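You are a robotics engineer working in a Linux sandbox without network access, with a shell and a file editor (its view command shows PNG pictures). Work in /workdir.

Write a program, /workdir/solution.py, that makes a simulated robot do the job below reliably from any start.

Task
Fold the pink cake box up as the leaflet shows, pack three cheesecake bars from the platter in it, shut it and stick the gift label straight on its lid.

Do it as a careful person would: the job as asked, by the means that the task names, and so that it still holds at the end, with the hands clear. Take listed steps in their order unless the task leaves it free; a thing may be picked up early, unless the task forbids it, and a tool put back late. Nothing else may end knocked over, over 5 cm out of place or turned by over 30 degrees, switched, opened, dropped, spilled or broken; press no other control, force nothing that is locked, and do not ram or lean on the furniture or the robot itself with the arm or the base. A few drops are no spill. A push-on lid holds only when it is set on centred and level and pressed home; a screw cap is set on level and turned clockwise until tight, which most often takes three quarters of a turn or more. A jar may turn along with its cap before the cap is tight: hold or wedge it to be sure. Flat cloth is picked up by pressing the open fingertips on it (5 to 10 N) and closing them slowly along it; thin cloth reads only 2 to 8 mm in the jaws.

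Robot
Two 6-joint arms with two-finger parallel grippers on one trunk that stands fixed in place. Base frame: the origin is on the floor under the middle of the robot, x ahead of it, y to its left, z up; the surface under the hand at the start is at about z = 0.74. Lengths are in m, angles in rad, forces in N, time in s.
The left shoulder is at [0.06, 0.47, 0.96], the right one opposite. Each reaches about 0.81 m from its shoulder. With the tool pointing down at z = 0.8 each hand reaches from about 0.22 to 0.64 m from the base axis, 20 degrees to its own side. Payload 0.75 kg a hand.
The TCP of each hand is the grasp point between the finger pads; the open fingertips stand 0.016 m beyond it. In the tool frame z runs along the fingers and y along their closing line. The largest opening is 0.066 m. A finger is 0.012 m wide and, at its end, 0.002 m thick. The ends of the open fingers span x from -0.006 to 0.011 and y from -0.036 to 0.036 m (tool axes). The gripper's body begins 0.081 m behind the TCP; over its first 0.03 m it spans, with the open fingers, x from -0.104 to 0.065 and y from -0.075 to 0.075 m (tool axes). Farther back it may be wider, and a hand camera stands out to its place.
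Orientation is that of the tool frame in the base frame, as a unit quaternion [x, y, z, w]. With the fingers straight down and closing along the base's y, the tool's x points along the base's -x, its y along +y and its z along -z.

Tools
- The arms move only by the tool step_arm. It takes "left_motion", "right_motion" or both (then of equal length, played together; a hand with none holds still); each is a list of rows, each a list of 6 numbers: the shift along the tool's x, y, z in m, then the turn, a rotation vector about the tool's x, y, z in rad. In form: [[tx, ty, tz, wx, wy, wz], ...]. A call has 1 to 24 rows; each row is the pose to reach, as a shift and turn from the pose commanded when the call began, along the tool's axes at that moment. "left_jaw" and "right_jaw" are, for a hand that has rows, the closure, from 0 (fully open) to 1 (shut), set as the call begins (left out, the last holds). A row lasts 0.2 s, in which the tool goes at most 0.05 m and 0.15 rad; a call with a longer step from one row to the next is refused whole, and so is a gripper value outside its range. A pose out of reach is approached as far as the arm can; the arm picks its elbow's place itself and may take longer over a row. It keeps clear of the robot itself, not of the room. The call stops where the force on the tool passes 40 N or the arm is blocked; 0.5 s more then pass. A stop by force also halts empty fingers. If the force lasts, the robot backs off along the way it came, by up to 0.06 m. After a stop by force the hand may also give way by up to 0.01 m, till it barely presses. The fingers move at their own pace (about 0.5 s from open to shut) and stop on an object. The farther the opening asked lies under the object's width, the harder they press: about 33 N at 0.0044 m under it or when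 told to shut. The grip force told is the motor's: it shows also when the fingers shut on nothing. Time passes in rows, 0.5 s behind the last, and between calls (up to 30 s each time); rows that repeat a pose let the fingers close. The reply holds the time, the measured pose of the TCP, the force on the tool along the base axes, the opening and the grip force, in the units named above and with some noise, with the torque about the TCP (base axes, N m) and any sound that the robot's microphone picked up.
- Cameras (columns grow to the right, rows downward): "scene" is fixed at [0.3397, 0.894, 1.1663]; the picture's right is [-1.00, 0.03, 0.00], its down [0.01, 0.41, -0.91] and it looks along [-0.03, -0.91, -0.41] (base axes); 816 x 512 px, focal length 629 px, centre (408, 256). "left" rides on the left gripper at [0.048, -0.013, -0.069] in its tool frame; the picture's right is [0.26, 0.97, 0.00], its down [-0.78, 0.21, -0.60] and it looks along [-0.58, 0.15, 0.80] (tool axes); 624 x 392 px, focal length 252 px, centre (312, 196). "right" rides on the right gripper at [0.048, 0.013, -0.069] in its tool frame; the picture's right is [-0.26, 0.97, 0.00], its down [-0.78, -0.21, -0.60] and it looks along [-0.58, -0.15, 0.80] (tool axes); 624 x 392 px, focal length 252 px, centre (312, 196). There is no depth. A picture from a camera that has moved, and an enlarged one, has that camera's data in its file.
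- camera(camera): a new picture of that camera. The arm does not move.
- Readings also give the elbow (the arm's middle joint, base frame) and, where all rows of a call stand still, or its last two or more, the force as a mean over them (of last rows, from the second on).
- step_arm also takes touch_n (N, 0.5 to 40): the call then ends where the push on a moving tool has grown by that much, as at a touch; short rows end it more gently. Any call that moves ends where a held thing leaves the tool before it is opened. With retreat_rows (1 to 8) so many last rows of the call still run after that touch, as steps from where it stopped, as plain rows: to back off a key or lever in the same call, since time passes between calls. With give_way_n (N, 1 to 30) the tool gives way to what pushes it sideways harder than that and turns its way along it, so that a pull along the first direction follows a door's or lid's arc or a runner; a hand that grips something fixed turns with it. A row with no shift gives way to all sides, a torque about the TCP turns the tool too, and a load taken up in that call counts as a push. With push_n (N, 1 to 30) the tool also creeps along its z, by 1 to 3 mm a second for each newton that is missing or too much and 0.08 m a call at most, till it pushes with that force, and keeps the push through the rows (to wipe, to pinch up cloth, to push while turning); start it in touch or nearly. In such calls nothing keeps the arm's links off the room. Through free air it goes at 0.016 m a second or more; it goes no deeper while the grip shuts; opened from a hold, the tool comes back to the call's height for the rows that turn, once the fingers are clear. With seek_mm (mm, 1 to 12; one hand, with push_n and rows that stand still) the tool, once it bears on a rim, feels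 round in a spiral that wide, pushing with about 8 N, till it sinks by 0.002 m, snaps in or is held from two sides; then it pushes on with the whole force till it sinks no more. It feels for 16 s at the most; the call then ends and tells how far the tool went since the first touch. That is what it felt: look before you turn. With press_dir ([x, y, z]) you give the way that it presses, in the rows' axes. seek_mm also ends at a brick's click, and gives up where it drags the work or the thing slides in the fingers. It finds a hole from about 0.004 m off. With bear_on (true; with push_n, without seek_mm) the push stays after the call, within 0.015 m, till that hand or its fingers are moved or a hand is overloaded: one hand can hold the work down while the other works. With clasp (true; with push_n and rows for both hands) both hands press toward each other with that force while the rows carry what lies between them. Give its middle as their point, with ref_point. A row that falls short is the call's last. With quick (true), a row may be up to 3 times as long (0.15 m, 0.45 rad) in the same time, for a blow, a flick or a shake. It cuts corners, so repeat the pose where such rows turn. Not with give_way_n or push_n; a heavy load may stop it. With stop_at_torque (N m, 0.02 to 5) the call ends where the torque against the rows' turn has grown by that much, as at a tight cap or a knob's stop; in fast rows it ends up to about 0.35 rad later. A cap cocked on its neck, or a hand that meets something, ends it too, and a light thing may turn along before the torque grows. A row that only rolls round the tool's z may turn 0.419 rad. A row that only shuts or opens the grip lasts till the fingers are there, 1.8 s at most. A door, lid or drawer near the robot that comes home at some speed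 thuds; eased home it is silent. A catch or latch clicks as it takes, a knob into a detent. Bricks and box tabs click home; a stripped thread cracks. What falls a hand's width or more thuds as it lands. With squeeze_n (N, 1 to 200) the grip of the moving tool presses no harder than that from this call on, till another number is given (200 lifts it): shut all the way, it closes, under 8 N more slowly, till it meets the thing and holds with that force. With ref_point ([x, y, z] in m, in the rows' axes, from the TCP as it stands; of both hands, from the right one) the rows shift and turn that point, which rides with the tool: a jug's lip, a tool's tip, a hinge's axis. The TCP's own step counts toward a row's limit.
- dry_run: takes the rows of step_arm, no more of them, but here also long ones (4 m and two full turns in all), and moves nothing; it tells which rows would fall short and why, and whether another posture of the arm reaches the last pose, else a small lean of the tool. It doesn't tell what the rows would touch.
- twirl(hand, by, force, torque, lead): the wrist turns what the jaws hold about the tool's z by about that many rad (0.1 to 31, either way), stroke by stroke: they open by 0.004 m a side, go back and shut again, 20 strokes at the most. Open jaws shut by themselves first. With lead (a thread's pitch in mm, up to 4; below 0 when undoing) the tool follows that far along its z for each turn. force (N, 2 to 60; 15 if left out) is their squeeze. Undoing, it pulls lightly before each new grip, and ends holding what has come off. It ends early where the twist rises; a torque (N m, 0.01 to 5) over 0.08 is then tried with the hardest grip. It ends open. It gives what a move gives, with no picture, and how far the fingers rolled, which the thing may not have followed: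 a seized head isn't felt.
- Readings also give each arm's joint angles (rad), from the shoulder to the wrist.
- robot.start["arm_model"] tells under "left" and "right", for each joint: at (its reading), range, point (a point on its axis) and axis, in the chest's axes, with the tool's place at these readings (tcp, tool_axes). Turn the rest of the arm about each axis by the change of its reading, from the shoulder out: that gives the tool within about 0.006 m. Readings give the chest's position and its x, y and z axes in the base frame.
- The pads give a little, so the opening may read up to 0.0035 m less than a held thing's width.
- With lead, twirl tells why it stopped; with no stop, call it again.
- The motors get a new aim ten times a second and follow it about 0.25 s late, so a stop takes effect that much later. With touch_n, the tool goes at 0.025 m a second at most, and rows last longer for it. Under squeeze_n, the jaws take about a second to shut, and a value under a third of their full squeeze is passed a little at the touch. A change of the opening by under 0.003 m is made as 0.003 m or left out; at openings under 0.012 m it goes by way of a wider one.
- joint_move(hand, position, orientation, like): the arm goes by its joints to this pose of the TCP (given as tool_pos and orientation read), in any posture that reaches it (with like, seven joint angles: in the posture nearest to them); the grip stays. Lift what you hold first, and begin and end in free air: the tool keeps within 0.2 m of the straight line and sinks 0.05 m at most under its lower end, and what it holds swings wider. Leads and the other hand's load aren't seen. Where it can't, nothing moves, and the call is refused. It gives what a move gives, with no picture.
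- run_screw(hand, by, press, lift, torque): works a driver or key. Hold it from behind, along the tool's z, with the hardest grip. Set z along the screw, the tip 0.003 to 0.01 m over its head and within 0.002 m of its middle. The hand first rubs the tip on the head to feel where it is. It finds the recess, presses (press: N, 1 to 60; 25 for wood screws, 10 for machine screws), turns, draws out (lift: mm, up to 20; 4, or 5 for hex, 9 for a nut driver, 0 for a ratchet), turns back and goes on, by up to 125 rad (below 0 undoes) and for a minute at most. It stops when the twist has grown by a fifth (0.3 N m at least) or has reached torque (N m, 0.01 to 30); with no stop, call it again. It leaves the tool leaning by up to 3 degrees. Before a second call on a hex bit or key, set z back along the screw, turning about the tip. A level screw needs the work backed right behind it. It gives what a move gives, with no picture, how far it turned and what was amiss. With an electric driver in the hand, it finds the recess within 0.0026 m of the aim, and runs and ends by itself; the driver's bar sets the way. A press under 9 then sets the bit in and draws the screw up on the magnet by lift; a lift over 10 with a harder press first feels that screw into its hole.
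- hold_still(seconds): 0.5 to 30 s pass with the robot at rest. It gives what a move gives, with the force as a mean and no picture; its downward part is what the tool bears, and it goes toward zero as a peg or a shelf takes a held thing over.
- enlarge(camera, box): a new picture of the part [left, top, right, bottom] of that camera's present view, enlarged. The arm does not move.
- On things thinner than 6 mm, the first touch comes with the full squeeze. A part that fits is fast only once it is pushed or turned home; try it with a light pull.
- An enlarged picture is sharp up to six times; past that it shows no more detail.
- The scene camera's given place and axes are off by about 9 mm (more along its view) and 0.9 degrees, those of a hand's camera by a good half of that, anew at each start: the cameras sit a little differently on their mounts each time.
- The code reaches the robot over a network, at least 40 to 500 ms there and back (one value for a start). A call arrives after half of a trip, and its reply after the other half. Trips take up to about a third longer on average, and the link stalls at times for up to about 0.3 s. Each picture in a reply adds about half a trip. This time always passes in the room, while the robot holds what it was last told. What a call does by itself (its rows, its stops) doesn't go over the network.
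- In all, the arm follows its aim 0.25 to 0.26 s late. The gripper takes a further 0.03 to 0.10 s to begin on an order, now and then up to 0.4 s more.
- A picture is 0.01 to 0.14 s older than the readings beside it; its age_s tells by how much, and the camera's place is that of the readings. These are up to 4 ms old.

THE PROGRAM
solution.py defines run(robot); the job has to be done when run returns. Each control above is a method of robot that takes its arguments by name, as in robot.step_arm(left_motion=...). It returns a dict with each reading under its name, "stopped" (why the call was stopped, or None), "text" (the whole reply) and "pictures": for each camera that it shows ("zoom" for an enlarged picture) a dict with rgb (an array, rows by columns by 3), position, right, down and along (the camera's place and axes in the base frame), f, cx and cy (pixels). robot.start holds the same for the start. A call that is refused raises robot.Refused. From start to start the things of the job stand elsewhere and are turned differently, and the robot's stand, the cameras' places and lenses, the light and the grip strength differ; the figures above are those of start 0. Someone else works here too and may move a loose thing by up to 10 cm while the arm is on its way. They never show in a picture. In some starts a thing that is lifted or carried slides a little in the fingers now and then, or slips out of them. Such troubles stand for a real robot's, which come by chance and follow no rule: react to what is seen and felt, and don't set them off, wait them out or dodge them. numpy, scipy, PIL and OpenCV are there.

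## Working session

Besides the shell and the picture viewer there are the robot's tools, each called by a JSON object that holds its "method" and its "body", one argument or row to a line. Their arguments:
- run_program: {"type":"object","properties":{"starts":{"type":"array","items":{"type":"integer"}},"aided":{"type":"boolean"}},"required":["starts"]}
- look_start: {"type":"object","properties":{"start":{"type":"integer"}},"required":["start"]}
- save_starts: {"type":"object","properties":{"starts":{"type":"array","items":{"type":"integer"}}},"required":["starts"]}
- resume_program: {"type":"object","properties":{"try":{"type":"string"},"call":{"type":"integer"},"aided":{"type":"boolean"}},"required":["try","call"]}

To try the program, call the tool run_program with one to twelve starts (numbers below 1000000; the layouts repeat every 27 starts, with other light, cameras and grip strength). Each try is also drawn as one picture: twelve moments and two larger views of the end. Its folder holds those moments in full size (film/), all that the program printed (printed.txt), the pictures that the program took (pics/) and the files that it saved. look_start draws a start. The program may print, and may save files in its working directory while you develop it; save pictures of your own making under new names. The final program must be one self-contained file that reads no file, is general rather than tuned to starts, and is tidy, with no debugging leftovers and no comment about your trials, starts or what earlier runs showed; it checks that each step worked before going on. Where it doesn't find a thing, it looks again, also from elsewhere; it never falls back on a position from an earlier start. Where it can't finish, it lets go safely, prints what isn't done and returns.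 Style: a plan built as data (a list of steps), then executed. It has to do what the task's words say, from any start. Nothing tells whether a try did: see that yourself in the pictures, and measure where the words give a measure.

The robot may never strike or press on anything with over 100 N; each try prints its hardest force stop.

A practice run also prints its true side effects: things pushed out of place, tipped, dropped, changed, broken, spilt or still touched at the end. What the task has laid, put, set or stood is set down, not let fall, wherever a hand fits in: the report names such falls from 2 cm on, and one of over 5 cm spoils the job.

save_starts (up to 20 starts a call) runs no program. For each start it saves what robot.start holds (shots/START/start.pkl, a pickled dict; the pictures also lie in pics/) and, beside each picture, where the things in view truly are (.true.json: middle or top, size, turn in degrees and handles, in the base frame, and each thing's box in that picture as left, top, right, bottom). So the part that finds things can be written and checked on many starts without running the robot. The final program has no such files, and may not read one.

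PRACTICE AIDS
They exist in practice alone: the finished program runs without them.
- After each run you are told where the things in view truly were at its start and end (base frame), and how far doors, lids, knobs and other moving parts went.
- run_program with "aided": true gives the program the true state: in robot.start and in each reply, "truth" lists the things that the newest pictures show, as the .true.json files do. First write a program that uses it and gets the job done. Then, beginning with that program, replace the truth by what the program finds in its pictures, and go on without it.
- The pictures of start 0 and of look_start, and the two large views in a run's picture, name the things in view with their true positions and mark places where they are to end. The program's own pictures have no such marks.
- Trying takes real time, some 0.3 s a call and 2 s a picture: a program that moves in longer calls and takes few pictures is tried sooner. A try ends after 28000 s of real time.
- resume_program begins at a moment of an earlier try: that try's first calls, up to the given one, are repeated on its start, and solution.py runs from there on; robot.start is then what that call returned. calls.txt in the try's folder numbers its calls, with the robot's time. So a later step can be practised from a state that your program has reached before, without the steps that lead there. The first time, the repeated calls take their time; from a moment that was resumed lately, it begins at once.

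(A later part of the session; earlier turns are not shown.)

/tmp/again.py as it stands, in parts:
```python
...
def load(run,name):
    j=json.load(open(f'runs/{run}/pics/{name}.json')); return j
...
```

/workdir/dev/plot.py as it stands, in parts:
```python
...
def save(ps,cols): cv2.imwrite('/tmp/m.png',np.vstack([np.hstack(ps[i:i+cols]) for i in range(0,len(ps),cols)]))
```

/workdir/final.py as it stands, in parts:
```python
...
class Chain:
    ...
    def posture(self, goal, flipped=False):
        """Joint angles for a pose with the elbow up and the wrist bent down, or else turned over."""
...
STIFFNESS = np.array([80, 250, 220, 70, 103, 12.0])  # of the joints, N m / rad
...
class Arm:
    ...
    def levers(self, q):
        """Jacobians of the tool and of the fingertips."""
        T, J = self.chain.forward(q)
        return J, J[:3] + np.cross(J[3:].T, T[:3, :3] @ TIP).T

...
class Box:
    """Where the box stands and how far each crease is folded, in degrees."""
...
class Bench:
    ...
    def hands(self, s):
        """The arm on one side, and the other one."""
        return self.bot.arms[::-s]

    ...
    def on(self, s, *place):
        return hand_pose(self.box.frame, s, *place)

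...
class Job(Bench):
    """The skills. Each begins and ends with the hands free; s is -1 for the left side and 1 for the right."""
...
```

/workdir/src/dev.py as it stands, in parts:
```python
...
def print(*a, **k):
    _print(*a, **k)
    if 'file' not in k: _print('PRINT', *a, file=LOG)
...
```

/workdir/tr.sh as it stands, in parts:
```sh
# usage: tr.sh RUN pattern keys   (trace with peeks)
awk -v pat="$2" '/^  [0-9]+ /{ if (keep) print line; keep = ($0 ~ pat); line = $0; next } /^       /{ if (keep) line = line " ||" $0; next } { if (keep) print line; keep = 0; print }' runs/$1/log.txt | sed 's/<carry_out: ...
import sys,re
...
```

```bash
cd /workdir; sed -n '/next 19/,/next 20/p' runs/089_start31/log.txt | grep -v 'join\|came' | sed 's/<carry_out:[0-9]*//' | cut -c1-250 | head -36; for r in 33 36; do sed -n '/next 19/,/next 20/p' runs/089_start$r/log.txt | grep 'turn_wing\|hold:' | grep -v 'join\|came\|park\|hover' | sed 's/<carry_out:[0-9]*//' | cut -c1-150; done; grep -h 'next 2[01]' runs/089_*/log.txt | sed 's/|.*|/|/'; ls runs/089_start31/pics | grep scene.png | tail -22 | tr '\n' ' '
```

```text
== call 901 t=1808 next 19:turn the left wing | F=90 B=90 T=62 LFE=90 LBE=90 LO=90 LT=86 LI=93 RFE=90 RBE=90 RO=90 RT=87 RI=92 | 0.342 -0.001 -91 tilt 0
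  902 step hover:1052<hold:1059 R[242.4 -41.4 236.3] F[ 0  2 -1] w0.0
  903 step hover:1052<hold:1059 R[ 92.  -21.6 111. ] F[ 1 -1  0] w0.0
  906 step hover:1054<hold:1059 R[ 91.6 -20.8  77.7] F[0 0 2] w0.0
  907 step hover:1054<hold:1059 R[ 91.  -22.5  76.1] F[ 1 -2  1] w0.0
  908 step hover:1054<hold:1059 R[ 87.4 -21.4  77.9] F[1 0 1] w0.0
  909 step hold:1060<turn_wing:1477 R[ 85.7 -17.9  72.9] F[2 0 3] w0.0
  910 step hold:1061<turn_wing:1477 R[ 90.1 -13.2  69.3] F[0 6 8] w0.0
  911 step hold:1063<turn_wing:1477 R[96.2 -9.3 66.5] F[ 1  7 12] w0.0
  912 step turn_wing:1478<fold_wing:1471 L[-249.8  -50.9  230.2] F[-1  0  0] w66.0
  918 step turn_wing:1478<fold_wing:1471 L[-202.1   53.7  155.8] F[-1 -2  0] w39.9
  919 step turn_wing:1479<fold_wing:1471 L[-158.5   55.3  141. ] F[-1 -2  0] w39.9
  920 step turn_wing:1479<fold_wing:1471 L[-157.7   58.5  142.3] F[-1 -2  1] w39.9
  921 step turn_wing:1479<fold_wing:1471 L[-157.4   58.   141.9] F[-1 -2  1] w39.9
  922 step turn_wing:1480<fold_wing:1471 L[-115.5   54.9  126.4] F[-1 -1  1] w39.9
  923 step pinch:1125<turn_wing:1481 L[-116.1   57.7  126.9] F[-4 -2  4] w2.0
  924 step turn_wing:1482<fold_wing:1471 L[-69.5  20.  125.9] F[ 1 -1  3] w2.6
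  925 hold turn_wing:1483<fold_wing:1471 R[ 97.5 -12.7  60.9] F[-2  7  9] w0.0
  926 step turn_wing:1484<fold_wing:1471 L[-99.3  29.8 129.3] F[ 2  1 -1] w2.3
  927 step turn_wing:1485<fold_wing:1471 L[-98.7  28.8 130.5] F[2 0 1] w30.4
  928 step turn_wing:1486<fold_wing:1471 L[-165.     1.8  153.3] F[ 2  1 -2] w30.4
  929 step park:961<turn_wing:1487 L[-245.6  -39.2  245.6] F[1 1 0] w30.4
  934 step park:961<turn_wing:1487 L[-249.6  -51.1  230.7] F[ 0  0 -2] w66.0
  935 step let_go:1074<turn_wing:1488 R[ 89.6 -24.   60.1] F[ 0  1 -1] w0.0
  936 step let_go:1075<turn_wing:1488 R[ 83.5 -20.3 113.8] F[ 0  0 -2] w0.0
  937 step park:961<look:1025 R[244.6 -40.1 235.5] F[0 0 0] w66.0
  938 step park:961<look:1025 R[247.8 -38.8 232.4] F[ 0 -1 -1] w66.0
LOOK 941 1396/0.85 1392/0.85 cpu 2.5 err [-0.3 -0.8  0. ]  || F=90 B=90 T=62 LFE=90 LBE=90 LW=52 LO=90 LT=86 LI=93 RFE=90 RBE=90 RO=90 RT=86 RI=93 | 0.328 0.030 -86 tilt 0
  942 hold checkpoint:1773<run_:1798
== call 942 t=1888 next 20:turn the right wing | F=90 B=90 T=62 LFE=90 LBE=90 LW=52 LO=90 LT=86 LI=93 RFE=90 RBE=90 RO=90 RT=86 RI=93 | 0.328 0.030 -86 tilt 0
  791 step hold:1060<turn_wing:1477 R[ 87.3 -20.5  69.7] F[ 1 -1  1] w0.0
  792 step hold:1061<turn_wing:1477 R[ 87.4 -19.5  68.5] F[-1  2 23] w0.0
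  793 step turn_wing:1478<fold_wing:1471 L[-248.4  -39.6  230.4] F[0 0 0] w66.1
  799 step turn_wing:1478<fold_wing:1471 L[-200.6   52.8  157.7] F[-1 -2  0] w39.9
  800 step turn_wing:1479<fold_wing:1471 L[-156.5   53.5  142. ] F[ 0 -2  1] w39.9
  801 step turn_wing:1479<fold_wing:1471 L[-155.    55.4  141.6] F[ 0 -2  0] w39.9
  802 step turn_wing:1479<fold_wing:1471 L[-155.6   56.4  141.7] F[0 0 0] w39.9
  803 step turn_wing:1480<fold_wing:1471 L[-118.6   57.7  128.2] F[-1 -2  1] w39.9
  804 step pinch:1125<turn_wing:1481 L[-118.1   58.5  127.9] F[-3 -2  1] w1.9
  805 step turn_wing:1482<fold_wing:1471 L[-69.7  23.  126.3] F[1 1 1] w1.9
  806 hold turn_wing:1483<fold_wing:1471 R[ 87.8 -19.7  68.3] F[ 0  1 22] w0.0
  807 step turn_wing:1484<fold_wing:1471 L[-97.5  26.  126. ] F[ 3 -1 -3] w1.9
  808 step turn_wing:1485<fold_wing:1471 L[-101.3   31.   126.7] F[ 1  1 -2] w30.0
  809 step turn_wing:1486<fold_wing:1471 L[-166.5    5.8  154.1] F[ 0  2 -2] w30.0
  816 step let_go:1074<turn_wing:1488 R[ 87.7 -19.7  68.4] F[1 0 4] w0.0
  817 step let_go:1075<turn_wing:1488 R[ 84.2 -18.  114.5] F[ 1  0 -2] w0.0
  813 step hold:1060<turn_wing:1477 R[ 87.1 -20.1  70. ] F[1 1 1] w0.0
  814 step hold:1061<turn_wing:1477 R[ 87.  -20.2  69. ] F[ 0  3 23] w0.0
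  815 step turn_wing:1478<fold_wing:1471 L[-236.7  -45.8  230.1] F[ 0 -1 -1] w66.0
  821 step turn_wing:1478<fold_wing:1471 L[-202.4   58.3  156.4] F[ 0 -1  0] w40.0
  822 step turn_wing:1479<fold_wing:1471 L[-158.9   56.   141.6] F[0 1 1] w40.0
  823 step turn_wing:1479<fold_wing:1471 L[-158.3   56.7  141.4] F[0 0 1] w40.0
  824 step turn_wing:1480<fold_wing:1471 L[-115.5   57.3  127.5] F[-2 -3  1] w40.0
  825 step pinch:1125<turn_wing:1481 L[-114.8   57.5  126.2] F[-1 -3  1] w2.0
  826 step turn_wing:1482<fold_wing:1471 L[-69.6  26.1 125.6] F[0 2 1] w2.0
  827 hold turn_wing:1483<fold_wing:1471 R[ 88.  -20.9  68.8] F[-1  2 24] w0.0
  828 step turn_wing:1484<fold_wing:1471 L[-95.8  29.2 125.3] F[ 2  0 -4] w2.0
  829 step turn_wing:1485<fold_wing:1471 L[-97.7  31.9 128.5] F[ 2  1 -2] w30.0
  830 step turn_wing:1486<fold_wing:1471 L[-163.3    5.9  155.5] F[ 1  1 -2] w30.0
  837 step let_go:1074<turn_wing:1488 R[ 88.4 -21.1  69. ] F[0 0 2] w0.0
  838 step let_go:1075<turn_wing:1488 R[ 87.9 -20.7 109.5] F[ 1  0 -2] w0.0
== call 1094 t=1831 next 20:turn the right wing | 0.337 0.009 -89 tilt 0
== call 1134 t=1898 next 21:fold the left wing | 0.338 0.008 -89 tilt 0
== call 942 t=1888 next 20:turn the right wing | 0.328 0.030 -86 tilt 0
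== call 1011 t=2028 next 21:fold the left wing | 0.349 0.002 -90 tilt 0
== call 823 t=1378 next 20:turn the right wing | 0.333 0.000 -91 tilt 0
== call 863 t=1444 next 21:fold the left wing | 0.333 0.000 -90 tilt 0
== call 844 t=1497 next 20:turn the right wing | 0.342 0.015 -91 tilt 0
== call 884 t=1566 next 21:fold the left wing | 0.344 0.016 -91 tilt 0
== call 1005 t=1819 next 20:turn the right wing | 0.355 -0.015 -92 tilt 0
== call 1045 t=1890 next 21:fold the left wing | 0.355 -0.015 -91 tilt 0
== call 909 t=1475 next 20:turn the right wing | 0.333 -0.005 -88 tilt 0
== call 948 t=1539 next 21:fold the left wing | 0.336 -0.004 -88 tilt 0
== call 946 t=1536 next 20:turn the right wing | 0.339 -0.024 -88 tilt 0
== call 982 t=1597 next 21:fold the left wing | 0.342 -0.022 -89 tilt 0
== call 989 t=1738 next 20:turn the right wing | 0.349 -0.007 -92 tilt 0
== call 1030 t=1808 next 21:fold the left wing | 0.349 -0.007 -93 tilt 0
527_scene.png 551_scene.png 558_scene.png 591_scene.png 598_scene.png 673_scene.png 680_scene.png 715_scene.png 722_scene.png 797_scene.png 819_scene.png 830_scene.png 852_scene.png 863_scene.png 869_scene.png 896_scene.png 905_scene.png 912_scene.png 945_scene.png 952_scene.png 986_scene.png 993_scene.png 
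```

```bash
cd /workdir; grep -h '^LABEL ' runs/089_start31/log.txt; grep -n 'truly, at' runs/089_start31/printed.txt | head -2 | cut -c1-300; for r in runs/089_*; do echo $r $(grep -h '^LABEL ' $r/log.txt | head -1) $(grep -h 'hold:106[01]<\(turn_wing\)' $r/log.txt | grep ' R\[' | sed 's/.*R\[/[/; s/w0.0//' | tr '\n' ' '); done; cat lay.py | head -30; ls runs/089_start31/film
```

```text
LABEL (array([ 0.481, -0.268]), -88.0) [[0.481, -0.27, 0.815], -87.0]
runs/089_start27 LABEL (array([ 0.43 , -0.264]), -98.0) [[0.427, -0.271, 0.815], -99.0]
runs/089_start28 LABEL (array([ 0.457, -0.271]), -85.0) [[0.458, -0.262, 0.815], -83.0]
runs/089_start29 LABEL (array([ 0.431, -0.362]), -67.5) [[0.426, -0.362, 0.815], -67.0] [ 85.5 -21.8 72.9] F[-1 1 1] [ 87.4 -23.1 69.2] F[-1 2 22]
runs/089_start30 LABEL (array([ 0.433, -0.351]), -113.5) [[0.426, -0.352, 0.815], -114.0]
runs/089_start31 LABEL (array([ 0.481, -0.268]), -88.0) [[0.481, -0.27, 0.815], -87.0] [ 85.7 -17.9 72.9] F[2 0 3] [ 90.1 -13.2 69.3] F[0 6 8]
runs/089_start33 LABEL (array([ 0.417, -0.372]), -85.5) [[0.418, -0.374, 0.815], -85.0] [ 87.3 -20.5 69.7] F[ 1 -1 1] [ 87.4 -19.5 68.5] F[-1 2 23]
runs/089_start35 LABEL (array([ 0.536, -0.345]), -88.0) [[0.535, -0.344, 0.815], -87.0]
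runs/089_start36 LABEL (array([ 0.424, -0.289]), -84.5) [[0.431, -0.289, 0.815], -83.0] [ 87.1 -20.1 70. ] F[1 1 1] [ 87. -20.2 69. ] F[ 0 3 23]
runs/089_start37 LABEL (array([ 0.292, -0.39 ]), -75.5) [[0.288, -0.389, 0.815], -75.0] [ 88.1 -20. 70.4] F[1 0 0] [ 87.5 -20. 69.1] F[ 0 1 21]
runs/089_start38 LABEL (array([ 0.4 , -0.411]), -117.0) [[0.408, -0.406, 0.815], -116.0] [ 88.2 -22.1 69.6] F[ 1 -1 2] [ 88.2 -22.4 68.5] F[ 1 -1 23]
runs/089_start39 LABEL (array([ 0.548, -0.314]), -94.0) [[0.554, -0.308, 0.815], -93.0] [ 87.8 -21.4 69.6] F[ 1 -1 1] [ 87.7 -21.5 68.3] F[ 2 0 21]
runs/089_start40 LABEL (array([ 0.46, -0.27]), -123.5) [[0.454, -0.274, 0.815], -124.0] [ 87.6 -21.9 69.7] F[ 1 -1 1] [ 86.8 -21. 68.8] F[ 1 -2 25]
import json,glob,sys,pickle
for s in sorted(int(p.split('/')[1]) for p in glob.glob('shots/*')):
    T={}
    bars=[]
    for c in ['scene','left','right']:
        for t in json.load(open(f'shots/{s}/pics/000_{c}.true.json'))['things']:
            if t['name']=='cheesecake bar':
                if t['centre'] not in [b['centre'] for b in bars]: bars.append(t)
            else: T[t['name']]=t
    st=pickle.load(open(f'shots/{s}/start.pkl','rb'))
    def f(n):
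        t=T.get(n)
        return '-' if t is None else f"{t['centre']} {t['yaw']:.0f}"
    print(s,'box',f('pink cake box'),T['pink cake box']['size'],'lab',f('gift label'),'plat',f('platter'),len(bars),bars[0]['size'],[round(b['yaw']) for b in bars], 'cam',st['pictures']['scene']['position'])
00_0s.png
01_227s.png
02_553s.png
03_981s.png
04_1217s.png
05_1522s.png
06_1729s.png
07_1883s.png
08_2023s.png
09_2201s.png
10_2338s.png
11_2459s.png
```

```bash
cd /workdir; ls runs/089_start31/pics | grep png | awk -F_ '$1>895 && $1<1000' | tr '\n' ' '; grep -n '^9[0-1][0-9] ' runs/089_start31/calls.txt | head -14; python3 - <<'E'
from PIL import Image
m=Image.new('RGB',(1632,1024))
import glob
fs=['runs/089_start31/film/07_1883s.png','runs/089_start31/pics/952_scene.png','runs/089_start31/pics/951_right.png','runs/089_start31/pics/994_left.png']
for i,f in enumerate(fs):
    try:
        a=Image.open(f); m.paste(a.resize((816,512)),(816*(i%2),512*(i//2)))
    except Exception as e: print(e)
m.save('/tmp/m.png')
E
```

```text
896_scene.png 905_scene.png 906_left.png 907_right.png 911_left.png 912_scene.png 945_scene.png 946_left.png 947_right.png 951_right.png 952_scene.png 986_scene.png 987_left.png 988_right.png 992_left.png 993_scene.png 900:900 1804.5 s camera
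901:901 1808.3 s hold_still
902:902 1814.5 s step_arm
903:903 1817.8 s step_arm
904:904 1818.2 s camera
905:905 1818.9 s camera
906:906 1820.4 s step_arm
907:907 1821.5 s step_arm
908:908 1822.7 s step_arm
909:909 1823.8 s step_arm
910:910 1825.1 s step_arm
911:911 1826.2 s step_arm
912:912 1827.3 s step_arm
913:913 1829.0 s joint_move
[Errno 2] No such file or directory: 'runs/089_start31/pics/994_left.png'
```

View /tmp/m.png

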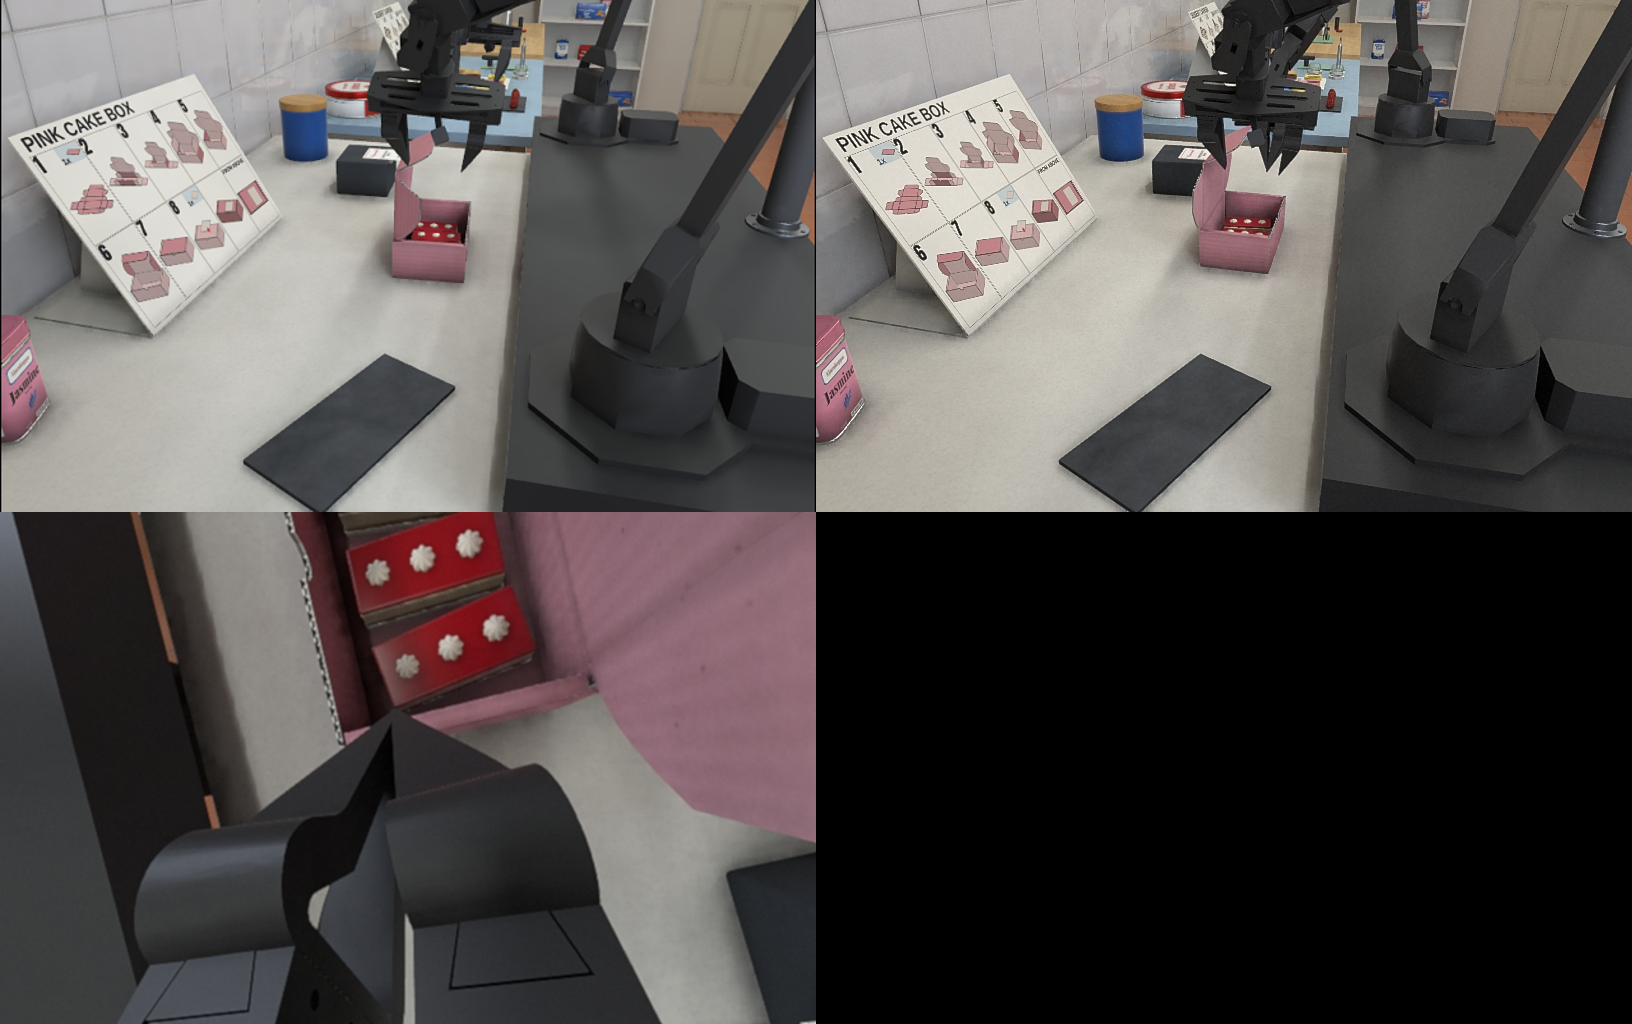

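```bash
cd /workdir; cat src/a_kin.py | sed -n '60,133p'; cat chk.py | head -70; head -c 600 runs/089_start31/pics/905_scene.json; ls runs/089_start31/pics | grep -c json
```

```text
def sind(a):
    return np.sin(np.radians(a))


def wrap(degrees, period=360):
    return (degrees + period / 2) % period - period / 2


JOINTS = [0, 1, 3, 4, 5, 6]


class Chain:
    """Kinematics of one arm."""

    def __init__(self, model, chest):
        self.at = np.array(model['at'])[JOINTS]
        self.range = np.array(model['range'])[JOINTS]
        self.points = apply(chest, np.array(model['point'])[JOINTS])
        self.axes = np.array([unit(chest[:3, :3] @ model['axis'][j]) for j in JOINTS])
        R = Rotation.from_matrix(np.array(model['tool_axes']).T).as_matrix()
        self.tool = chest @ pose(model['tcp'], R)

    def forward(self, q):
        """Tool pose and Jacobian."""
        T, points, lines = np.eye(4), [], []
        for p, a, angle in zip(self.points, self.axes, q - self.at):
            points.append(apply(T, p))
            lines.append(T[:3, :3] @ a)
            R = turn(a * angle)
            T = T @ pose(p - R @ p, R)
        T = T @ self.tool
        lines = np.array(lines)
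        return T, np.vstack([np.cross(lines, T[:3, 3] - points).T, lines.T])

    def fk(self, q):
        return self.forward(q)[0]

    def ik(self, goal, q, free=False):
        """Joint angles near q for a pose, and by how much they miss it."""
        for _ in range(40):
            T, J = self.forward(q)
            miss = np.r_[goal[:3, 3] - T[:3, 3], turn_of(goal[:3, :3] @ T[:3, :3].T)]
            if np.abs(miss).max() < 1e-5:
                break
            step = np.linalg.solve(J.T @ J + 1e-5 * np.eye(6), J.T @ miss)
            q = q + step * min(1, 0.4 / np.abs(step).max())
            q = q if free else np.clip(q, *self.range.T)
        return q, norm(miss[:3]) + 0.1 * norm(miss[3:])

    def place(self, point, q):
        """The same wrist angles, with the first three joints set to bring the tool to a point."""
        for _ in range(12):
            T, J = self.forward(q)
            A = J[:3, :3]
            q = q + np.r_[np.linalg.solve(A.T @ A + 1e-3 * np.eye(3), A.T @ (point - T[:3, 3])), 0, 0, 0]
        return np.clip(q, *self.range.T)

    def stages(self, start, q_start, end, q_end):
        """Joint angles that take the tool along a line while the wrist goes evenly from one posture to another."""
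        count = int(np.ceil(max(norm(end - start) / 0.08, np.abs(q_end - q_start)[3:].max() / 0.5) - 1e-6))
        return [self.place(start + t * (end - start), q_start + t * (q_end - q_start)) for t in np.linspace(0, 1, count + 1)[1:]]

    def posture(self, goal, flipped=False):
        """Joint angles for a pose with the elbow up and the wrist bent down, or else turned over."""
        out = goal[:3, 3] - 0.2 * goal[:3, 2] - self.points[1]
        q = np.array([np.arctan2(out[1], out[0]) * self.axes[0, 2], 0.4, 1.2, 0, 1.4, 0])
        T, J = self.forward(q)
        level = turn(np.cross(goal[:3, 2], T[:3, 2])) @ goal[:3, 0]
        q[5] = np.arctan2(level @ T[:3, 1], level @ T[:3, 0]) * (J[3:, 5] @ T[:3, 2])
        q = self.ik(goal, q, free=True)[0]
        if flipped:
            q[3:] = q[3] + np.pi, -q[4], q[5] + np.pi
        return self.ik(goal, np.clip(wrap(q, 2 * np.pi), *self.range.T))
"""rehearsal of the plan with a perfect robot: reach, singularities, collisions"""
import pickle,numpy as np,sys,final as S
from final import *
st=pickle.load(open('shots/5/start.pkl','rb'))
SRC=open('final.py').read().split('\n')
import os; ALL=os.environ.get('ALL')
class Api:
    start=st; Refused=KeyError
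def line():
    f=sys._getframe(2)
    while f.f_code.co_name in ('go','swing','settle','move','insist','aim','anchor','pinch','<lambda>'): f=f.f_back
    return f.f_code.co_name+': '+SRC[f.f_lineno-1].strip()[:60]
def inswing():
    f=sys._getframe(1)
    while f:
        if f.f_code.co_name=='swing': return True
        f=f.f_back
    return False
BOXES={'rail':((-22,-75,-85),(26,75,-62)),'cam':((45,-28,-90),(78,28,-62)),'mount':((-104,-21,-120),(-30,21,-85)),'body':((-35,-35,-200),(35,35,-85)),'fing':((-25,-30,-62),(25,30,-25))}
def corners(lo,hi,n=2): return np.stack(np.meshgrid(*[np.linspace(a,b,n) for a,b in zip(lo,hi)]),-1).reshape(-1,3)*MM
HP=np.vstack([corners(*b) for b in BOXES.values()]); HP3=np.vstack([corners(*b,4) for b in BOXES.values()])
def fingers(w): return np.array([(x,s*(w/2+y),z) for x,y,z in((0,2,16),(-15,15,-14),(15,15,-14),(-25,28,-44),(25,28,-44)) for s in(-1,1)])*MM
def surface(box):
    out=[];fr=box.frames()
    for n,p in PANELS.items():
        o=np.array(p[3],np.float32); g=[(x,y,1.4) for x in np.arange(o[:,0].min(),o[:,0].max()+1,9) for y in np.arange(o[:,1].min(),o[:,1].max()+1,9) if cv2.pointPolygonTest(o,(x,y),False)>=0]
        out.append(apply(fr[n],np.array(g)*MM))
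    return np.vstack(out+[box.edges()[0]])
def inside(T,pts,pad,w=None):
    l=apply(inv(T),pts)/MM; r=[n for n,(lo,hi) in BOXES.items() if ((l>np.array(lo)-pad)&(l<np.array(hi)+pad)).all(1).any()]
    if w is not None and ((np.abs(l[:,0])<10+pad)&(np.abs(np.abs(l[:,1])-w/2-4)<4+pad)&(l[:,2]>-30)&(l[:,2]<16+pad)).any(): r.append('tips')
    return r
class FakeView:
    def __init__(s,job): pass
    def overlap(s,p): return -abs(p[:,2].max()-TABLE-0.342*sind(TILT))
TILT=27
def rehearse(place,steps,bar=(0.45,0.33,25),label=(0.53,-0.33,-100),full=True,verbose=False):
    job=Job(Api()); bot=job.bot; issues={}; swept={}; cur=[None]; surf=[None,None]; clock=[0,0]
    def flag(*k): issues.setdefault(cur[0],{}).setdefault(k[:3],k[3:])
    def check(a,T,q):
        P=apply(T,np.vstack([HP,fingers(a.width/MM)])); h=P[:,2]-TABLE
        if h[:len(HP)-8].min()<0.012: flag('LOW',a.name,line(),h.min().round(3))
        low=P[(h<0.10)&(h>0.02),0]
        if len(low) and low.min()<0.165: flag('SLAB',a.name,line(),low.min().round(3))
        w=apply(T,[0,0,-0.2])
        if w[0]<0.14 and abs(w[1])<0.15: flag('TRUNK',a.name,line(),w.round(3))
        swept.setdefault(cur[0],[]).append(apply(inv(job.box.frame),P[h<0.11])/MM)
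        if full:
            o=bot.left if a is bot.right else bot.right
            r=inside(o.goal,apply(T,HP3),0)
            if r: flag('HANDS',a.name,line(),r)
            if inswing() or ALL:
                for k in (0,1):
                    r=inside(T,surf[k],2,None if ALL else a.width/MM)
                    if r: flag('BOX%d'%k,a.name,line(),r)
    def move(paths,jaws={},step=0.03,learn=False,**o):
        n=len(list(subdivide({a:[a.goal,*p] for a,p in paths.items()},step,0.13).values())[0]); clock[0]+=0.2*n+0.8; clock[1]+=1
        paths=subdivide({a:[a.goal,*p] for a,p in paths.items()},0.03,0.13)
        for a,p in paths.items():
            if a in jaws: a.width=max(jaws[a],2)*MM if o.get('squeeze_n') not in(12,4.5) else {12:0.057,4.5:0.039}[o['squeeze_n']]
            q=a.q_goal
            for T in p:
                q0=q; q,e=a.chain.ik(T,q)
                if e>0.002: flag('UNREACH',a.name,line(),apply(T,TIP).round(3),round(e,3),q.round(2)); q=a.chain.posture(p[-1],q[4]<0)[0]; break
                if abs(q[4])<0.2 and not inswing() or np.abs(q-q0).max()>0.6: flag('SINGULAR',a.name,line(),q.round(2))
                if q[2]>2.85: flag('STRETCH',a.name,line(),q.round(2))
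                check(a,T,q)
            a.q=a.q_goal=q; a.raw=a.goal=a.command=p[-1]; a.force=-a.push
    def sync(a,q=None):
        a.anchored=True
{"position": [0.1871, 0.9852, 1.2239], "right": [-0.9814, -0.1918, 0.0], "down": [-0.0859, 0.4394, -0.8942], "along": [0.1715, -0.8776, -0.4477], "f": 624.7, "cx": 408.0, "cy": 256.0, "age_s": 0.101}202
```

```bash
cd /workdir; cat > /tmp/q.py <<'E'
import pickle,numpy as np,sys
sys.path.insert(0,'/workdir')
from final import *
np.set_printoptions(suppress=True,linewidth=200)
st=pickle.load(open('shots/5/start.pkl','rb'))
class Api: start=st; Refused=KeyError
job=Job(Api())
for X,Y,yaw in ((0.342,0,-91),(0.333,0,-90),(0.355,-0.015,-92),(0.36,0.03,-88)):
  job.box=Box(X,Y,yaw)
  for s in (1,-1):
    arm=job.hands(s)[0]
    for lean in (35,25,15):
        T=job.on(s,(87,-20,68),(lean,0),(1,0)); q,m=arm.chain.posture(T)
        J,l=arm.levers(q); C=l@np.diag(1/STIFFNESS)@l.T*1000
        print(X,s,lean,q.round(2),round(m,4),(C@[0,0,-24]).round(1), np.linalg.eigvalsh(C).round(2))
E
python3 /tmp/q.py | head -12; sed -n '/next 18/,/next 19/p' runs/089_start31/log.txt | grep 'hold:' | grep -v came | sed 's/<carry_out:[0-9]*//' | cut -c1-150; sed -n '/next 20/,/next 21/p' runs/089_start31/log.txt | grep 'hold:\|drag' | grep -v came | sed 's/<carry_out:[0-9]*//' | cut -c1-150; sed -n '/next 23/,$p' runs/089_start31/log.txt | grep 'hold:\|shut' | grep -v 'came\|park' | sed 's/<carry_out:[0-9]*//' | cut -c1-150 | head -34
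```

```text
0.342 1 35 [0.78 0.4  2.05 1.09 0.47 1.42] 0.0 [-13.  -15.1 -29.8] [0.26 1.89 3.16]
0.342 1 25 [0.84 0.41 1.94 0.58 0.53 1.96] 0.0 [-14.  -16.3 -30.1] [0.3  2.03 3.02]
0.342 1 15 [0.89 0.44 1.81 0.25 0.69 2.3 ] 0.0 [-12.5 -16.9 -29.7] [0.35 2.09 2.97]
0.342 -1 35 [0.77 0.41 2.03 1.07 0.5  1.41] 0.0 [-13.   15.  -29.8] [0.27 1.89 3.17]
0.342 -1 25 [0.83 0.42 1.92 0.59 0.55 1.91] 0.0 [-13.9  16.2 -30.1] [0.31 2.02 3.04]
0.342 -1 15 [0.88 0.45 1.8  0.26 0.7  2.25] 0.0 [-12.5  16.8 -29.7] [0.36 2.09 3.  ]
0.333 1 35 [0.79 0.39 2.06 1.11 0.47 1.4 ] 0.0 [-12.7 -15.2 -29.2] [0.26 1.86 3.11]
0.333 1 25 [0.85 0.4  1.96 0.59 0.53 1.94] 0.0 [-13.7 -16.4 -29.6] [0.3  2.   2.98]
0.333 1 15 [0.91 0.43 1.83 0.26 0.68 2.29] 0.0 [-12.2 -17.  -29.1] [0.35 2.08 2.92]
0.333 -1 35 [0.79 0.39 2.06 1.11 0.47 1.4 ] 0.0 [-12.7  15.2 -29.2] [0.26 1.86 3.11]
0.333 -1 25 [0.85 0.4  1.96 0.59 0.53 1.94] 0.0 [-13.7  16.4 -29.6] [0.3  2.01 2.98]
0.333 -1 15 [0.91 0.43 1.83 0.26 0.68 2.29] 0.0 [-12.2  17.  -29.1] [0.35 2.08 2.92]
  862 step hover:1052<hold:1059 L[-242.1  -50.8  240.6] F[1 2 0] w0.0
  863 step hover:1052<hold:1059 L[-89.7 -22.5 114.2] F[-2 -2  0] w0.0
  866 step hover:1054<hold:1059 L[-86.8 -19.1  82.5] F[0 0 2] w0.0
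  867 step hover:1054<hold:1059 L[-87.8 -20.7  79.1] F[-2  1  1] w0.0
  868 step hold:1060<fold_tuck:1457 L[-86.8 -19.6  71.4] F[0 0 2] w0.0
  869 step hold:1061<fold_tuck:1457 L[-88.5 -20.7  67.8] F[ 0  0 22] w0.0
  943 step hover:1052<hold:1059 L[-212.   -12.5  240.6] F[1 2 0] w0.0
  944 step hover:1052<hold:1059 L[-88.5 -18.9 112.3] F[-1 -1  0] w0.0
  947 step hover:1054<hold:1059 L[-88.  -18.4  80.7] F[0 1 1] w0.0
  948 step hover:1054<hold:1059 L[-87.6 -17.9  78.4] F[0 0 2] w0.0
  949 step hover:1054<hold:1059 L[-87.7 -19.1  78. ] F[0 1 1] w0.0
  950 step hold:1060<drag:1108 L[-86.4 -20.   71. ] F[1 1 1] w0.0
  951 step hold:1061<drag:1108 L[-87.8 -21.4  68.2] F[-2  1  8] w0.0
  952 step hover:1052<hold:1059 R[266.  -47.6 244.2] F[ 0  2 -1] w0.0
  953 step hover:1052<hold:1059 R[ 85.9 -20.8 116.8] F[ 1 -1  0] w0.0
  954 step hover:1054<hold:1059 R[ 84.5 -19.2  84.1] F[0 0 2] w0.0
  955 step hover:1054<hold:1059 R[ 85.9 -21.7  80.6] F[ 0 -1  1] w0.0
  956 step hover:1054<hold:1059 R[ 86.  -21.8  79. ] F[ 1 -1  0] w0.0
  957 step hold:1060<drag:1108 R[ 85.8 -18.8  72.9] F[ 0 -1  2] w0.0
  958 step hold:1061<drag:1108 R[ 86.2 -16.2  71.8] F[-1  2  4] w0.0
  959 step hold:1063<drag:1108 R[ 87.2 -14.7  70.4] F[-3  3  5] w0.0
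  960 step drag:1116<bring:1101 L[-76.2 -12.2  68.2] F[-5 -2  6] w0.0 R[114.2  -8.   60.4] F[0 0 0] w0.0
  961 step drag:1116<bring:1101 L[-64.   -1.6  68.3] F[-5 -3  8] w0.0 R[129.1  -9.1  53.8] F[1 0 1] w0.0
  962 step drag:1116<bring:1101 L[-58.5   3.2  68.4] F[-5 -4  8] w0.0 R[136.   -8.   50.5] F[-1  0  1] w0.0
  963 step drag:1120<bring:1101 L[-56.5   1.9  79.9] F[ 1  0 -1] w0.0 R[119.6  -1.8  79.7] F[ 0  0 -2] w0.0
  964 step drag:1120<bring:1101 L[-56.5   0.6 149.8] F[ 0 -1 -1] w0.0 R[117.4  -0.1 152.2] F[ 0  0 -1] w0.0
  972 step hover:1052<hold:1059 L[-239.2  -48.4  240.5] F[0 2 0] w0.0
  973 step hover:1052<hold:1059 L[-87.5 -24.3 113.2] F[-2 -1  0] w0.0
  976 step hover:1054<hold:1059 L[-85.4 -21.8  81.8] F[0 1 1] w0.0
  977 step hover:1054<hold:1059 L[-85.6 -21.3  79.9] F[1 1 2] w0.0
  978 step hover:1054<hold:1059 L[-86.3 -21.1  79.4] F[0 0 1] w0.0
  979 step hold:1060<turn_wing:1477 L[-88.1 -21.6  70.1] F[-1  0  1] w0.0
  980 step hold:1061<turn_wing:1477 L[-89.8 -21.7  66.8] F[ 0  0 25] w0.0
== call 1101 t=2191 next 23:shut the lid | F=90 B=90 T=61 LFE=90 LBE=90 LW=84 LO=90 LT=85 LI=94 RFE=90 RBE=90 RW=88 RO=90 RT=86 RI=93 | 0.350 0.002 -9
  1102 step hover:1052<hold:1059 L[-236.5  -53.5  240.5] F[0 2 0] w0.0
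  1103 step hover:1052<hold:1059 L[-85.5 -25.8 110.1] F[-1 -1  0] w0.0
  1106 step hover:1054<hold:1059 L[-82.4 -23.8  79.7] F[1 0 1] w0.0
  1107 step hover:1054<hold:1059 L[-84.2 -22.9  78.4] F[1 1 0] w0.0
  1108 step hover:1054<hold:1059 L[-87.2 -21.7  76.6] F[1 1 0] w0.0
  1109 step hold:1060<shut:1526 L[-86.3 -20.   74.7] F[0 0 2] w0.0
  1110 step hold:1061<shut:1526 L[-91.7 -23.4  65.5] F[ 0  1 12] w0.0
  1111 step hold:1063<shut:1526 L[-91.5 -23.3  65.4] F[-1  1 18] w0.0
  1112 step shut:1527 R[ 35.9  52.7 232.6] F[ 3 -2  0] w51.5
  1113 step shut:1528 R[ 35.7  53.9 210.8] F[-1  0  0] w51.5
  1114 step shut:1528 R[ 35.5  53.7 209.3] F[0 0 1] w51.5
  1115 step shut:1530 R[ 35.5  50.9 156.9] F[ 1 -2  6] w51.8
  1116 step shut:1532 R[ 32.4  28.3 147.2] F[-1  2  1] w41.9
  1117 step shut:1532 R[ 32.9  17.9 142.3] F[-2  3  1] w34.3
  1118 step shut:1532 R[ 33.5  14.5 139.5] F[0 1 1] w29.4 stopped in row 3 (right hand): the held thing left the tool; the commanded pose is now the m
  1119 join shut:1532
  1120 join shut:1532
  1121 step shut:1532 L[-93.3 -24.8  62.9] F[-2 -1 21] w0.0
  1122 step shut:1532 R[ 34.8  11.9 134.9] F[0 2 4] w29.0
  1123 step shut:1534 R[ 33.7   8.2 130.7] F[-1  3  6] w29.4
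  1124 step shut:1534 R[ 33.4  -6.8 115.9] F[0 1 5] w29.0
  1125 step shut:1534 R[ 33.1 -15.6 103.4] F[-1  2  2] w29.0
  1126 step shut:1534 R[ 32.6 -23.5  85.9] F[ 2 -1  5] w29.0
  1127 step shut:1534 R[ 32.3 -24.9  77.4] F[ 2 -2  8] w29.4
  1128 step shut:1537 R[ 33.5 -29.   78.4] F[-1  1  1] w38.3
  1129 step shut:1537 R[ 34.5 -33.1  79.3] F[-1  2  3] w50.5
  1130 step shut:1537 R[ 35.4 -36.4  84.5] F[1 0 5] w60.7
  1131 step shut:1538 R[ 33.  -33.9  82.3] F[ 8 -3 21] w59.7
  1132 step shut:1539 R[ 33.  -33.7  82. ] F[ 6 -1 25] w60.1
  1133 step let_go:1074<shut:1540 R[ 33.  -33.1  82.1] F[ 8 -2 19] w60.1
  1134 step let_go:1075<shut:1540 R[ 37.7 -38.2 113.6] F[ 0  1 -2] w60.4
  1136 step let_go:1074<shut:1542 L[-93.2 -24.3  63.4] F[-1 -1  1] w0.0
  1137 step let_go:1075<shut:1542 L[-88.1 -20.7 151.6] F[ 0  0 -1] w0.0
```

```bash
cd /workdir; cat src/d_sight.py; ls dev; ls ck | wc -l; ls ck | grep '^1888\|^1887\|^1808'
```

```text
def disc(size):
    return cv2.getStructuringElement(cv2.MORPH_ELLIPSE, (size, size))


def opened(mask, size):
    return cv2.morphologyEx(mask.astype(np.uint8), cv2.MORPH_OPEN, disc(size))


def sample(image, pixels):
    """Interpolated values of an image at pixels in an array of rows and columns; nought outside it."""
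    return cv2.remap(image.astype(np.float32, copy=False), pixels.astype(np.float32), None, cv2.INTER_LINEAR)


class Camera:
    """A camera with the error of its mount (m, degrees) and the colour that the table has in it."""

    def __init__(self, name, arm=None):
        self.name, self.arm = name, arm
        self.mount, self.white = np.zeros(6), None

    def spread(self):
        """How far the mount and the joint readings may be off."""
        return np.r_[np.array([5, 5, 8]) * MM, [0.7] * 3, [1.8] * 6 * bool(self.arm)]

    def errors(self):
        return np.r_[self.mount, np.degrees(self.arm.offset) if self.arm else []]

    def correct(self, step):
        self.mount = self.mount + step[:6]
        if self.arm:
            self.arm.offset = self.arm.offset + np.radians(step[6:])


class View:
    """One picture, with its pixels sorted by colour."""

    def __init__(self, camera, picture, q=None):
        self.camera, self.q = camera, q
        self.told = pose(picture['position'], Rotation.from_matrix(
            np.array([picture['right'], picture['down'], picture['along']]).T).as_matrix())
        self.f, self.centre = picture['f'], np.array([picture['cx'], picture['cy']]) - 0.5
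        self.update()
        rgb = cv2.GaussianBlur(picture['rgb'].astype(np.float32), (0, 0), 0.7) + 2
        self.shape = rgb.shape[:2]
        if camera.white is None:
            grey = rgb[(np.abs(np.log(rgb / rgb[..., 1:2])).max(2) < 0.14) & (rgb[..., 1] > 90)]
            camera.white = np.median(grey[grey[:, 1] >= np.median(grey[:, 1])], axis=0)
        self.rgb = rgb / camera.white
        r, g, b = self.rgb.transpose(2, 0, 1)
        redness, blueness = np.log(r / g), np.log(b / g)
        self.blush, self.light, self.whiteness = r - g, r, np.minimum(g, b)
        self.dark = cv2.dilate(opened((r < 0.4) & (redness < 0.36), 5), disc(5))
        self.pink = opened((redness > 0.17) & (redness < 0.85) & (blueness > -0.02) & (r > 0.2), 3) & (1 - self.dark)
        self.red = opened(redness > 0.85, 2)
        self.clear = (1 - self.dark) & (1 - self.pink)
        around = cv2.morphologyEx(np.clip(redness, 0, 0.6), cv2.MORPH_CLOSE, disc(9))
        amid_pink = cv2.morphologyEx(self.pink, cv2.MORPH_CLOSE, disc(7)) & (1 - self.dark)
        self.cuts = cv2.GaussianBlur(amid_pink * np.clip((around - redness) / (around + 0.05) - 0.1, 0, 0.4), (0, 0), 1)
        self.evidence = cv2.resize(self.pink.astype(np.float32) - self.clear, None, fx=0.25, fy=0.25, interpolation=cv2.INTER_AREA)

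    def update(self):
        """Work out the camera's true pose."""
        camera = self.camera
        self.pose = self.told @ pose(camera.mount[:3], turn(np.radians(camera.mount[3:])))
        if camera.arm:
            chain = camera.arm.chain
            self.pose = chain.fk(self.q + camera.arm.offset) @ inv(chain.fk(self.q)) @ self.pose
        self.eye = self.pose[:3, 3]

    def twists(self):
        """How the camera moves with each of its errors."""
        lines = [np.r_[0, 0, 0, axis] for axis in self.pose[:3, :3].T] + [twist(self.eye, axis) for axis in self.pose[:3, :3].T]
        if self.camera.arm:
            T, J = self.camera.arm.chain.forward(self.q + self.camera.arm.offset)
            lines += [np.radians(np.r_[j[3:], j[:3] + np.cross(T[:3, 3], j[3:])]) for j in J.T]
        return np.array(lines)

    def project(self, points):
        local = (points - self.eye) @ self.pose[:3, :3]
        return self.centre + self.f * local[..., :2] / np.maximum(local[..., 2:], 0.01)

    def ground(self, pixels, height):
        """Where pixels lie if they are at this height."""
        rays = np.c_[(np.asarray(pixels) - self.centre) / self.f, np.ones(len(pixels))] @ self.pose[:3, :3].T
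        return self.eye + rays * (height - self.eye[2]) / np.minimum(rays[:, 2:], -1e-3)

    def facing(self, edges):
        """The edge points, taken to the side of the card that the camera sees."""
        points, _, normals = edges
        return points + normals * CARD / 2 * MM * np.sign(((self.eye - points) * normals).sum(1, keepdims=True))

    def silhouette(self, points, scale=1):
        mask = np.zeros((self.shape[0] // scale, self.shape[1] // scale), np.uint8)
        pixels = np.clip((self.project(points) + 0.5) / scale - 0.5, -2000, 2000)
        for panel in np.split(np.round(pixels * 8).astype(np.int32), np.flatnonzero(np.diff(OWNER)) + 1):
            cv2.fillPoly(mask, [panel], 1, shift=3)
        return mask

    def overlap(self, points):
        """The pink that a box's silhouette covers, less the background that it covers."""
        return float((self.silhouette(points, 4) * self.evidence).sum())

    def support(self, box):
        """How well a box covers the pink, and how well its edges lie on the pale cuts that show amid the pink."""
        points, drawn = box.edges()[0], np.zeros(self.shape, np.uint8)
        seen = points[CUT][~box.hidden(points[CUT], self.eye)]
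        columns, rows = np.clip(np.round(self.project(seen)), 0, np.array(self.shape[::-1]) - 1).astype(int).T
        drawn[rows, columns] = 1
        return self.overlap(points) + 2 * float(np.vdot(self.cuts, cv2.dilate(drawn, disc(5))))

    def borders(self, edges, reach):
        """Seek the pink's border across the silhouette. Gives the edge points that have one, their pixels on
        it and its outward normals, and how many points were sought."""
        points = self.facing(edges)
        mask, pixels = self.silhouette(points), self.project(points)
        normals = (self.project(points + edges[1] * MM) - pixels)[:, ::-1] * (1, -1)
        normals /= norm(normals, axis=1, keepdims=True) + 1e-9
        across = lambda image, t: sample(image, pixels[:, None] + normals[:, None] * np.array(t)[:, None])
        covered = across(mask, [-3, -2, 2, 3])
        normals *= np.sign(covered @ (1, 1, -1, -1))[:, None]
        in_sight = across(1 - self.dark, [-4, 0, 4]).min(1) > 0.9
        sought = in_sight & (np.abs(covered @ (1, 1, -1, -1)) > 1.5)
        t = np.arange(-reach, reach + 0.1, 0.5)
        fall = across(self.blush, t - 1) - across(self.blush, t + 1)
        fits = (across(self.pink, t - 3) > 0.5) & (across(self.clear, t + 3) > 0.5) & (fall > 0.04)
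        worth = fall * fits * np.exp(-(t / reach) ** 2)
        best = worth.argmax(1)[:, None]
        weight = np.maximum(fall - 0.6 * np.take_along_axis(fall, best, 1), 0) * (np.abs(t - t[best]) <= 2)
        shift = (weight @ t) / (weight.sum(1) + 1e-9)
        found = np.flatnonzero(sought & (worth.max(1) > 0))
        return found, (pixels + normals * shift[:, None])[found], normals[found], int(sought.sum())

    def misfit(self, edges, found, pixels, normals):
        """How far the borders lie outside the edges (pixels), and how that shrinks with a twist of the edges."""
        points = self.facing(edges)[found]
        local = (points - self.eye) @ self.pose[:3, :3]
        slope = np.c_[normals, -(normals * local[:, :2]).sum(1) / local[:, 2]] * self.f / local[:, 2:] @ self.pose[:3, :3].T
        return ((pixels - self.project(points)) * normals).sum(1), np.c_[np.cross(points, slope), slope]


def climb(box, views, steps):
    """Shift and turn a box for as long as it covers more pink; gives the score too."""
    local = apply(inv(box.frame), box.edges()[0])
    score = lambda trial: sum(view.overlap(apply(trial.frame, local)) for view in views)
    best = score(box)
    for step in steps:
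        moves = np.vstack([np.eye(3), -np.eye(3)]) * (step * MM, step * MM, step / 2.5)
        for _ in range(12):
            before = best
            for move in moves:
                trial = box.changed(move)
                value = score(trial)
                if value > best:
                    box, best = trial, value
            if best == before:
                break
    return best, box


def fit(box, views, spread, reaches, cameras=(), first=None, trust=0.5):
    """Fit a box to the pink's borders, within the spread of its place and angles. The given cameras are
    corrected along with it; `first` has a box for each view to seek the first borders from.
    Gives the box, the spread that is left and the share of its silhouette that lies on a border."""
    size = len(spread)
    starts = dict(zip(cameras, np.cumsum([size] + [len(camera.spread()) for camera in cameras])))
    spread, moved = np.concatenate([spread] + [camera.spread() for camera in cameras]), np.zeros(size)
    for reach in reaches:
        borders = [view.borders(guess.edges(), reach) for view, guess in zip(views, first or [box] * len(views))]
        for scale in (30, 10, 4, 2) if first else (reach / 2, reach / 4):
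            H = np.diag(spread ** -2.0)
            pull = -H @ np.concatenate([moved] + [camera.errors() for camera in cameras])
            edges, twists, hits = box.edges(), box.twists(), 0
            for view, (found, pixels, normals, _) in zip(views, borders):
                miss, slopes = view.misfit(edges, found, pixels, normals)
                J = np.zeros((len(found), len(spread)))
                J[:, :size] = (slopes @ twists.T * np.c_[np.ones((len(found), 3)), CARRIES[OWNER[found]]])[:, :size]
                if view.camera in starts:
                    J[:, starts[view.camera]:][:, :len(view.camera.spread())] = -slopes @ view.twists().T
                weight = trust / (1 + (miss / scale) ** 2)
                H, pull, hits = H + J.T * weight @ J, pull + J.T @ (weight * miss), hits + (np.abs(miss) < 2).sum()
            step = np.linalg.solve(H, pull)
            box, moved = box.changed(step[:size]), moved + step[:size]
            for camera, start in starts.items():
                camera.correct(step[start:start + len(camera.spread())])
            for view in views if cameras else ():
                view.update()
        first = None
    return box, np.sqrt(np.diag(inv(H)))[:size], hits / max(1, sum(border[3] for border in borders))


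def measure(guess, views, watched, shifts):
    """The box near a guess, with the watched creases at whatever angles the views support best.
    Gives that support, the box, and the share of its silhouette that lies on a border."""
    support = lambda box: sum(view.support(box) for view in views)
    spread = lambda free: [0.03, 0.03, 10] + [free if name in watched else 3 for name in CREASES]
    box = max((climb(guess.changed(shift), views, (20, 8, 4)) for shift in shifts), key=lambda result: result[0])[1]
    box = fit(box, views, spread(12), (12, 8, 5), trust=0.08)[0]
    for name in watched:
        trials = [box] + [box.folded({name: angle}) for angle in range(-20, 97, 4)]
        box = max(trials, key=lambda trial: support(trial) - 0.15 * abs(trial.angles[name] - guess.angles[name]))
    box, _, share = fit(box, views, spread(5), (5, 3), trust=0.08)
    return support(box), box, share


def find_blank(views):
    """The flat blank, wherever it lies and however it is turned."""
    xy = np.mgrid[0.1:0.62:0.01, -0.35:0.45:0.01].transpose(1, 2, 0)
    spots = np.dstack([xy, np.full(xy.shape[:2], TABLE)])
    votes = sum(sample(view.pink, view.project(spots)) - sample(view.clear, view.project(spots)) for view in views)
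    if (votes > 0).sum() < 100:
        raise Trouble('the blank is not in sight')
    x, y = np.median(xy[votes > 0], axis=0)
    seeds = [Box(x + 0.05 * sind(yaw), y - 0.05 * cosd(yaw), yaw) for yaw in range(-180, 180, 30)]
    return max((climb(seed, views, (24, 10)) for seed in seeds), key=lambda result: result[0])[1]


def calibrate(views):
    """Find the blank and, from its outline in all views, the errors of the cameras and of the joint readings."""
    box = find_blank(views[::3])
    first = [fit(climb(box, [view], (10, 4))[1], [view], [0.02, 0.02, 5], (10, 6))[0] for view in views]
    cameras = list(dict.fromkeys(view.camera for view in views))
    return fit(box, views, [0.1, 0.1, 20], (8, 8, 5, 3, 3), cameras, first)
arm.py
ba.py
cal.py
col.py
exp.py
exp1.py
exp2.py
exp3.py
exp_aided_v1.py
fake.py
fr.py
fr2.py
fr3.py
fr4.py
fr5.py
kin.py
looks.py
mos.py
outl.py
plot.py
post.py
rect.py
rect2.py
sub.py
survey_exp.py
tcal.py
top.py
tthings.py
578
1808.30_0.2946_0.2957.pkl
1808.50_0.2959_0.2896.pkl
1888.00_0.2906_0.2915.pkl
1888.00_0.2973_0.2976.pkl
```

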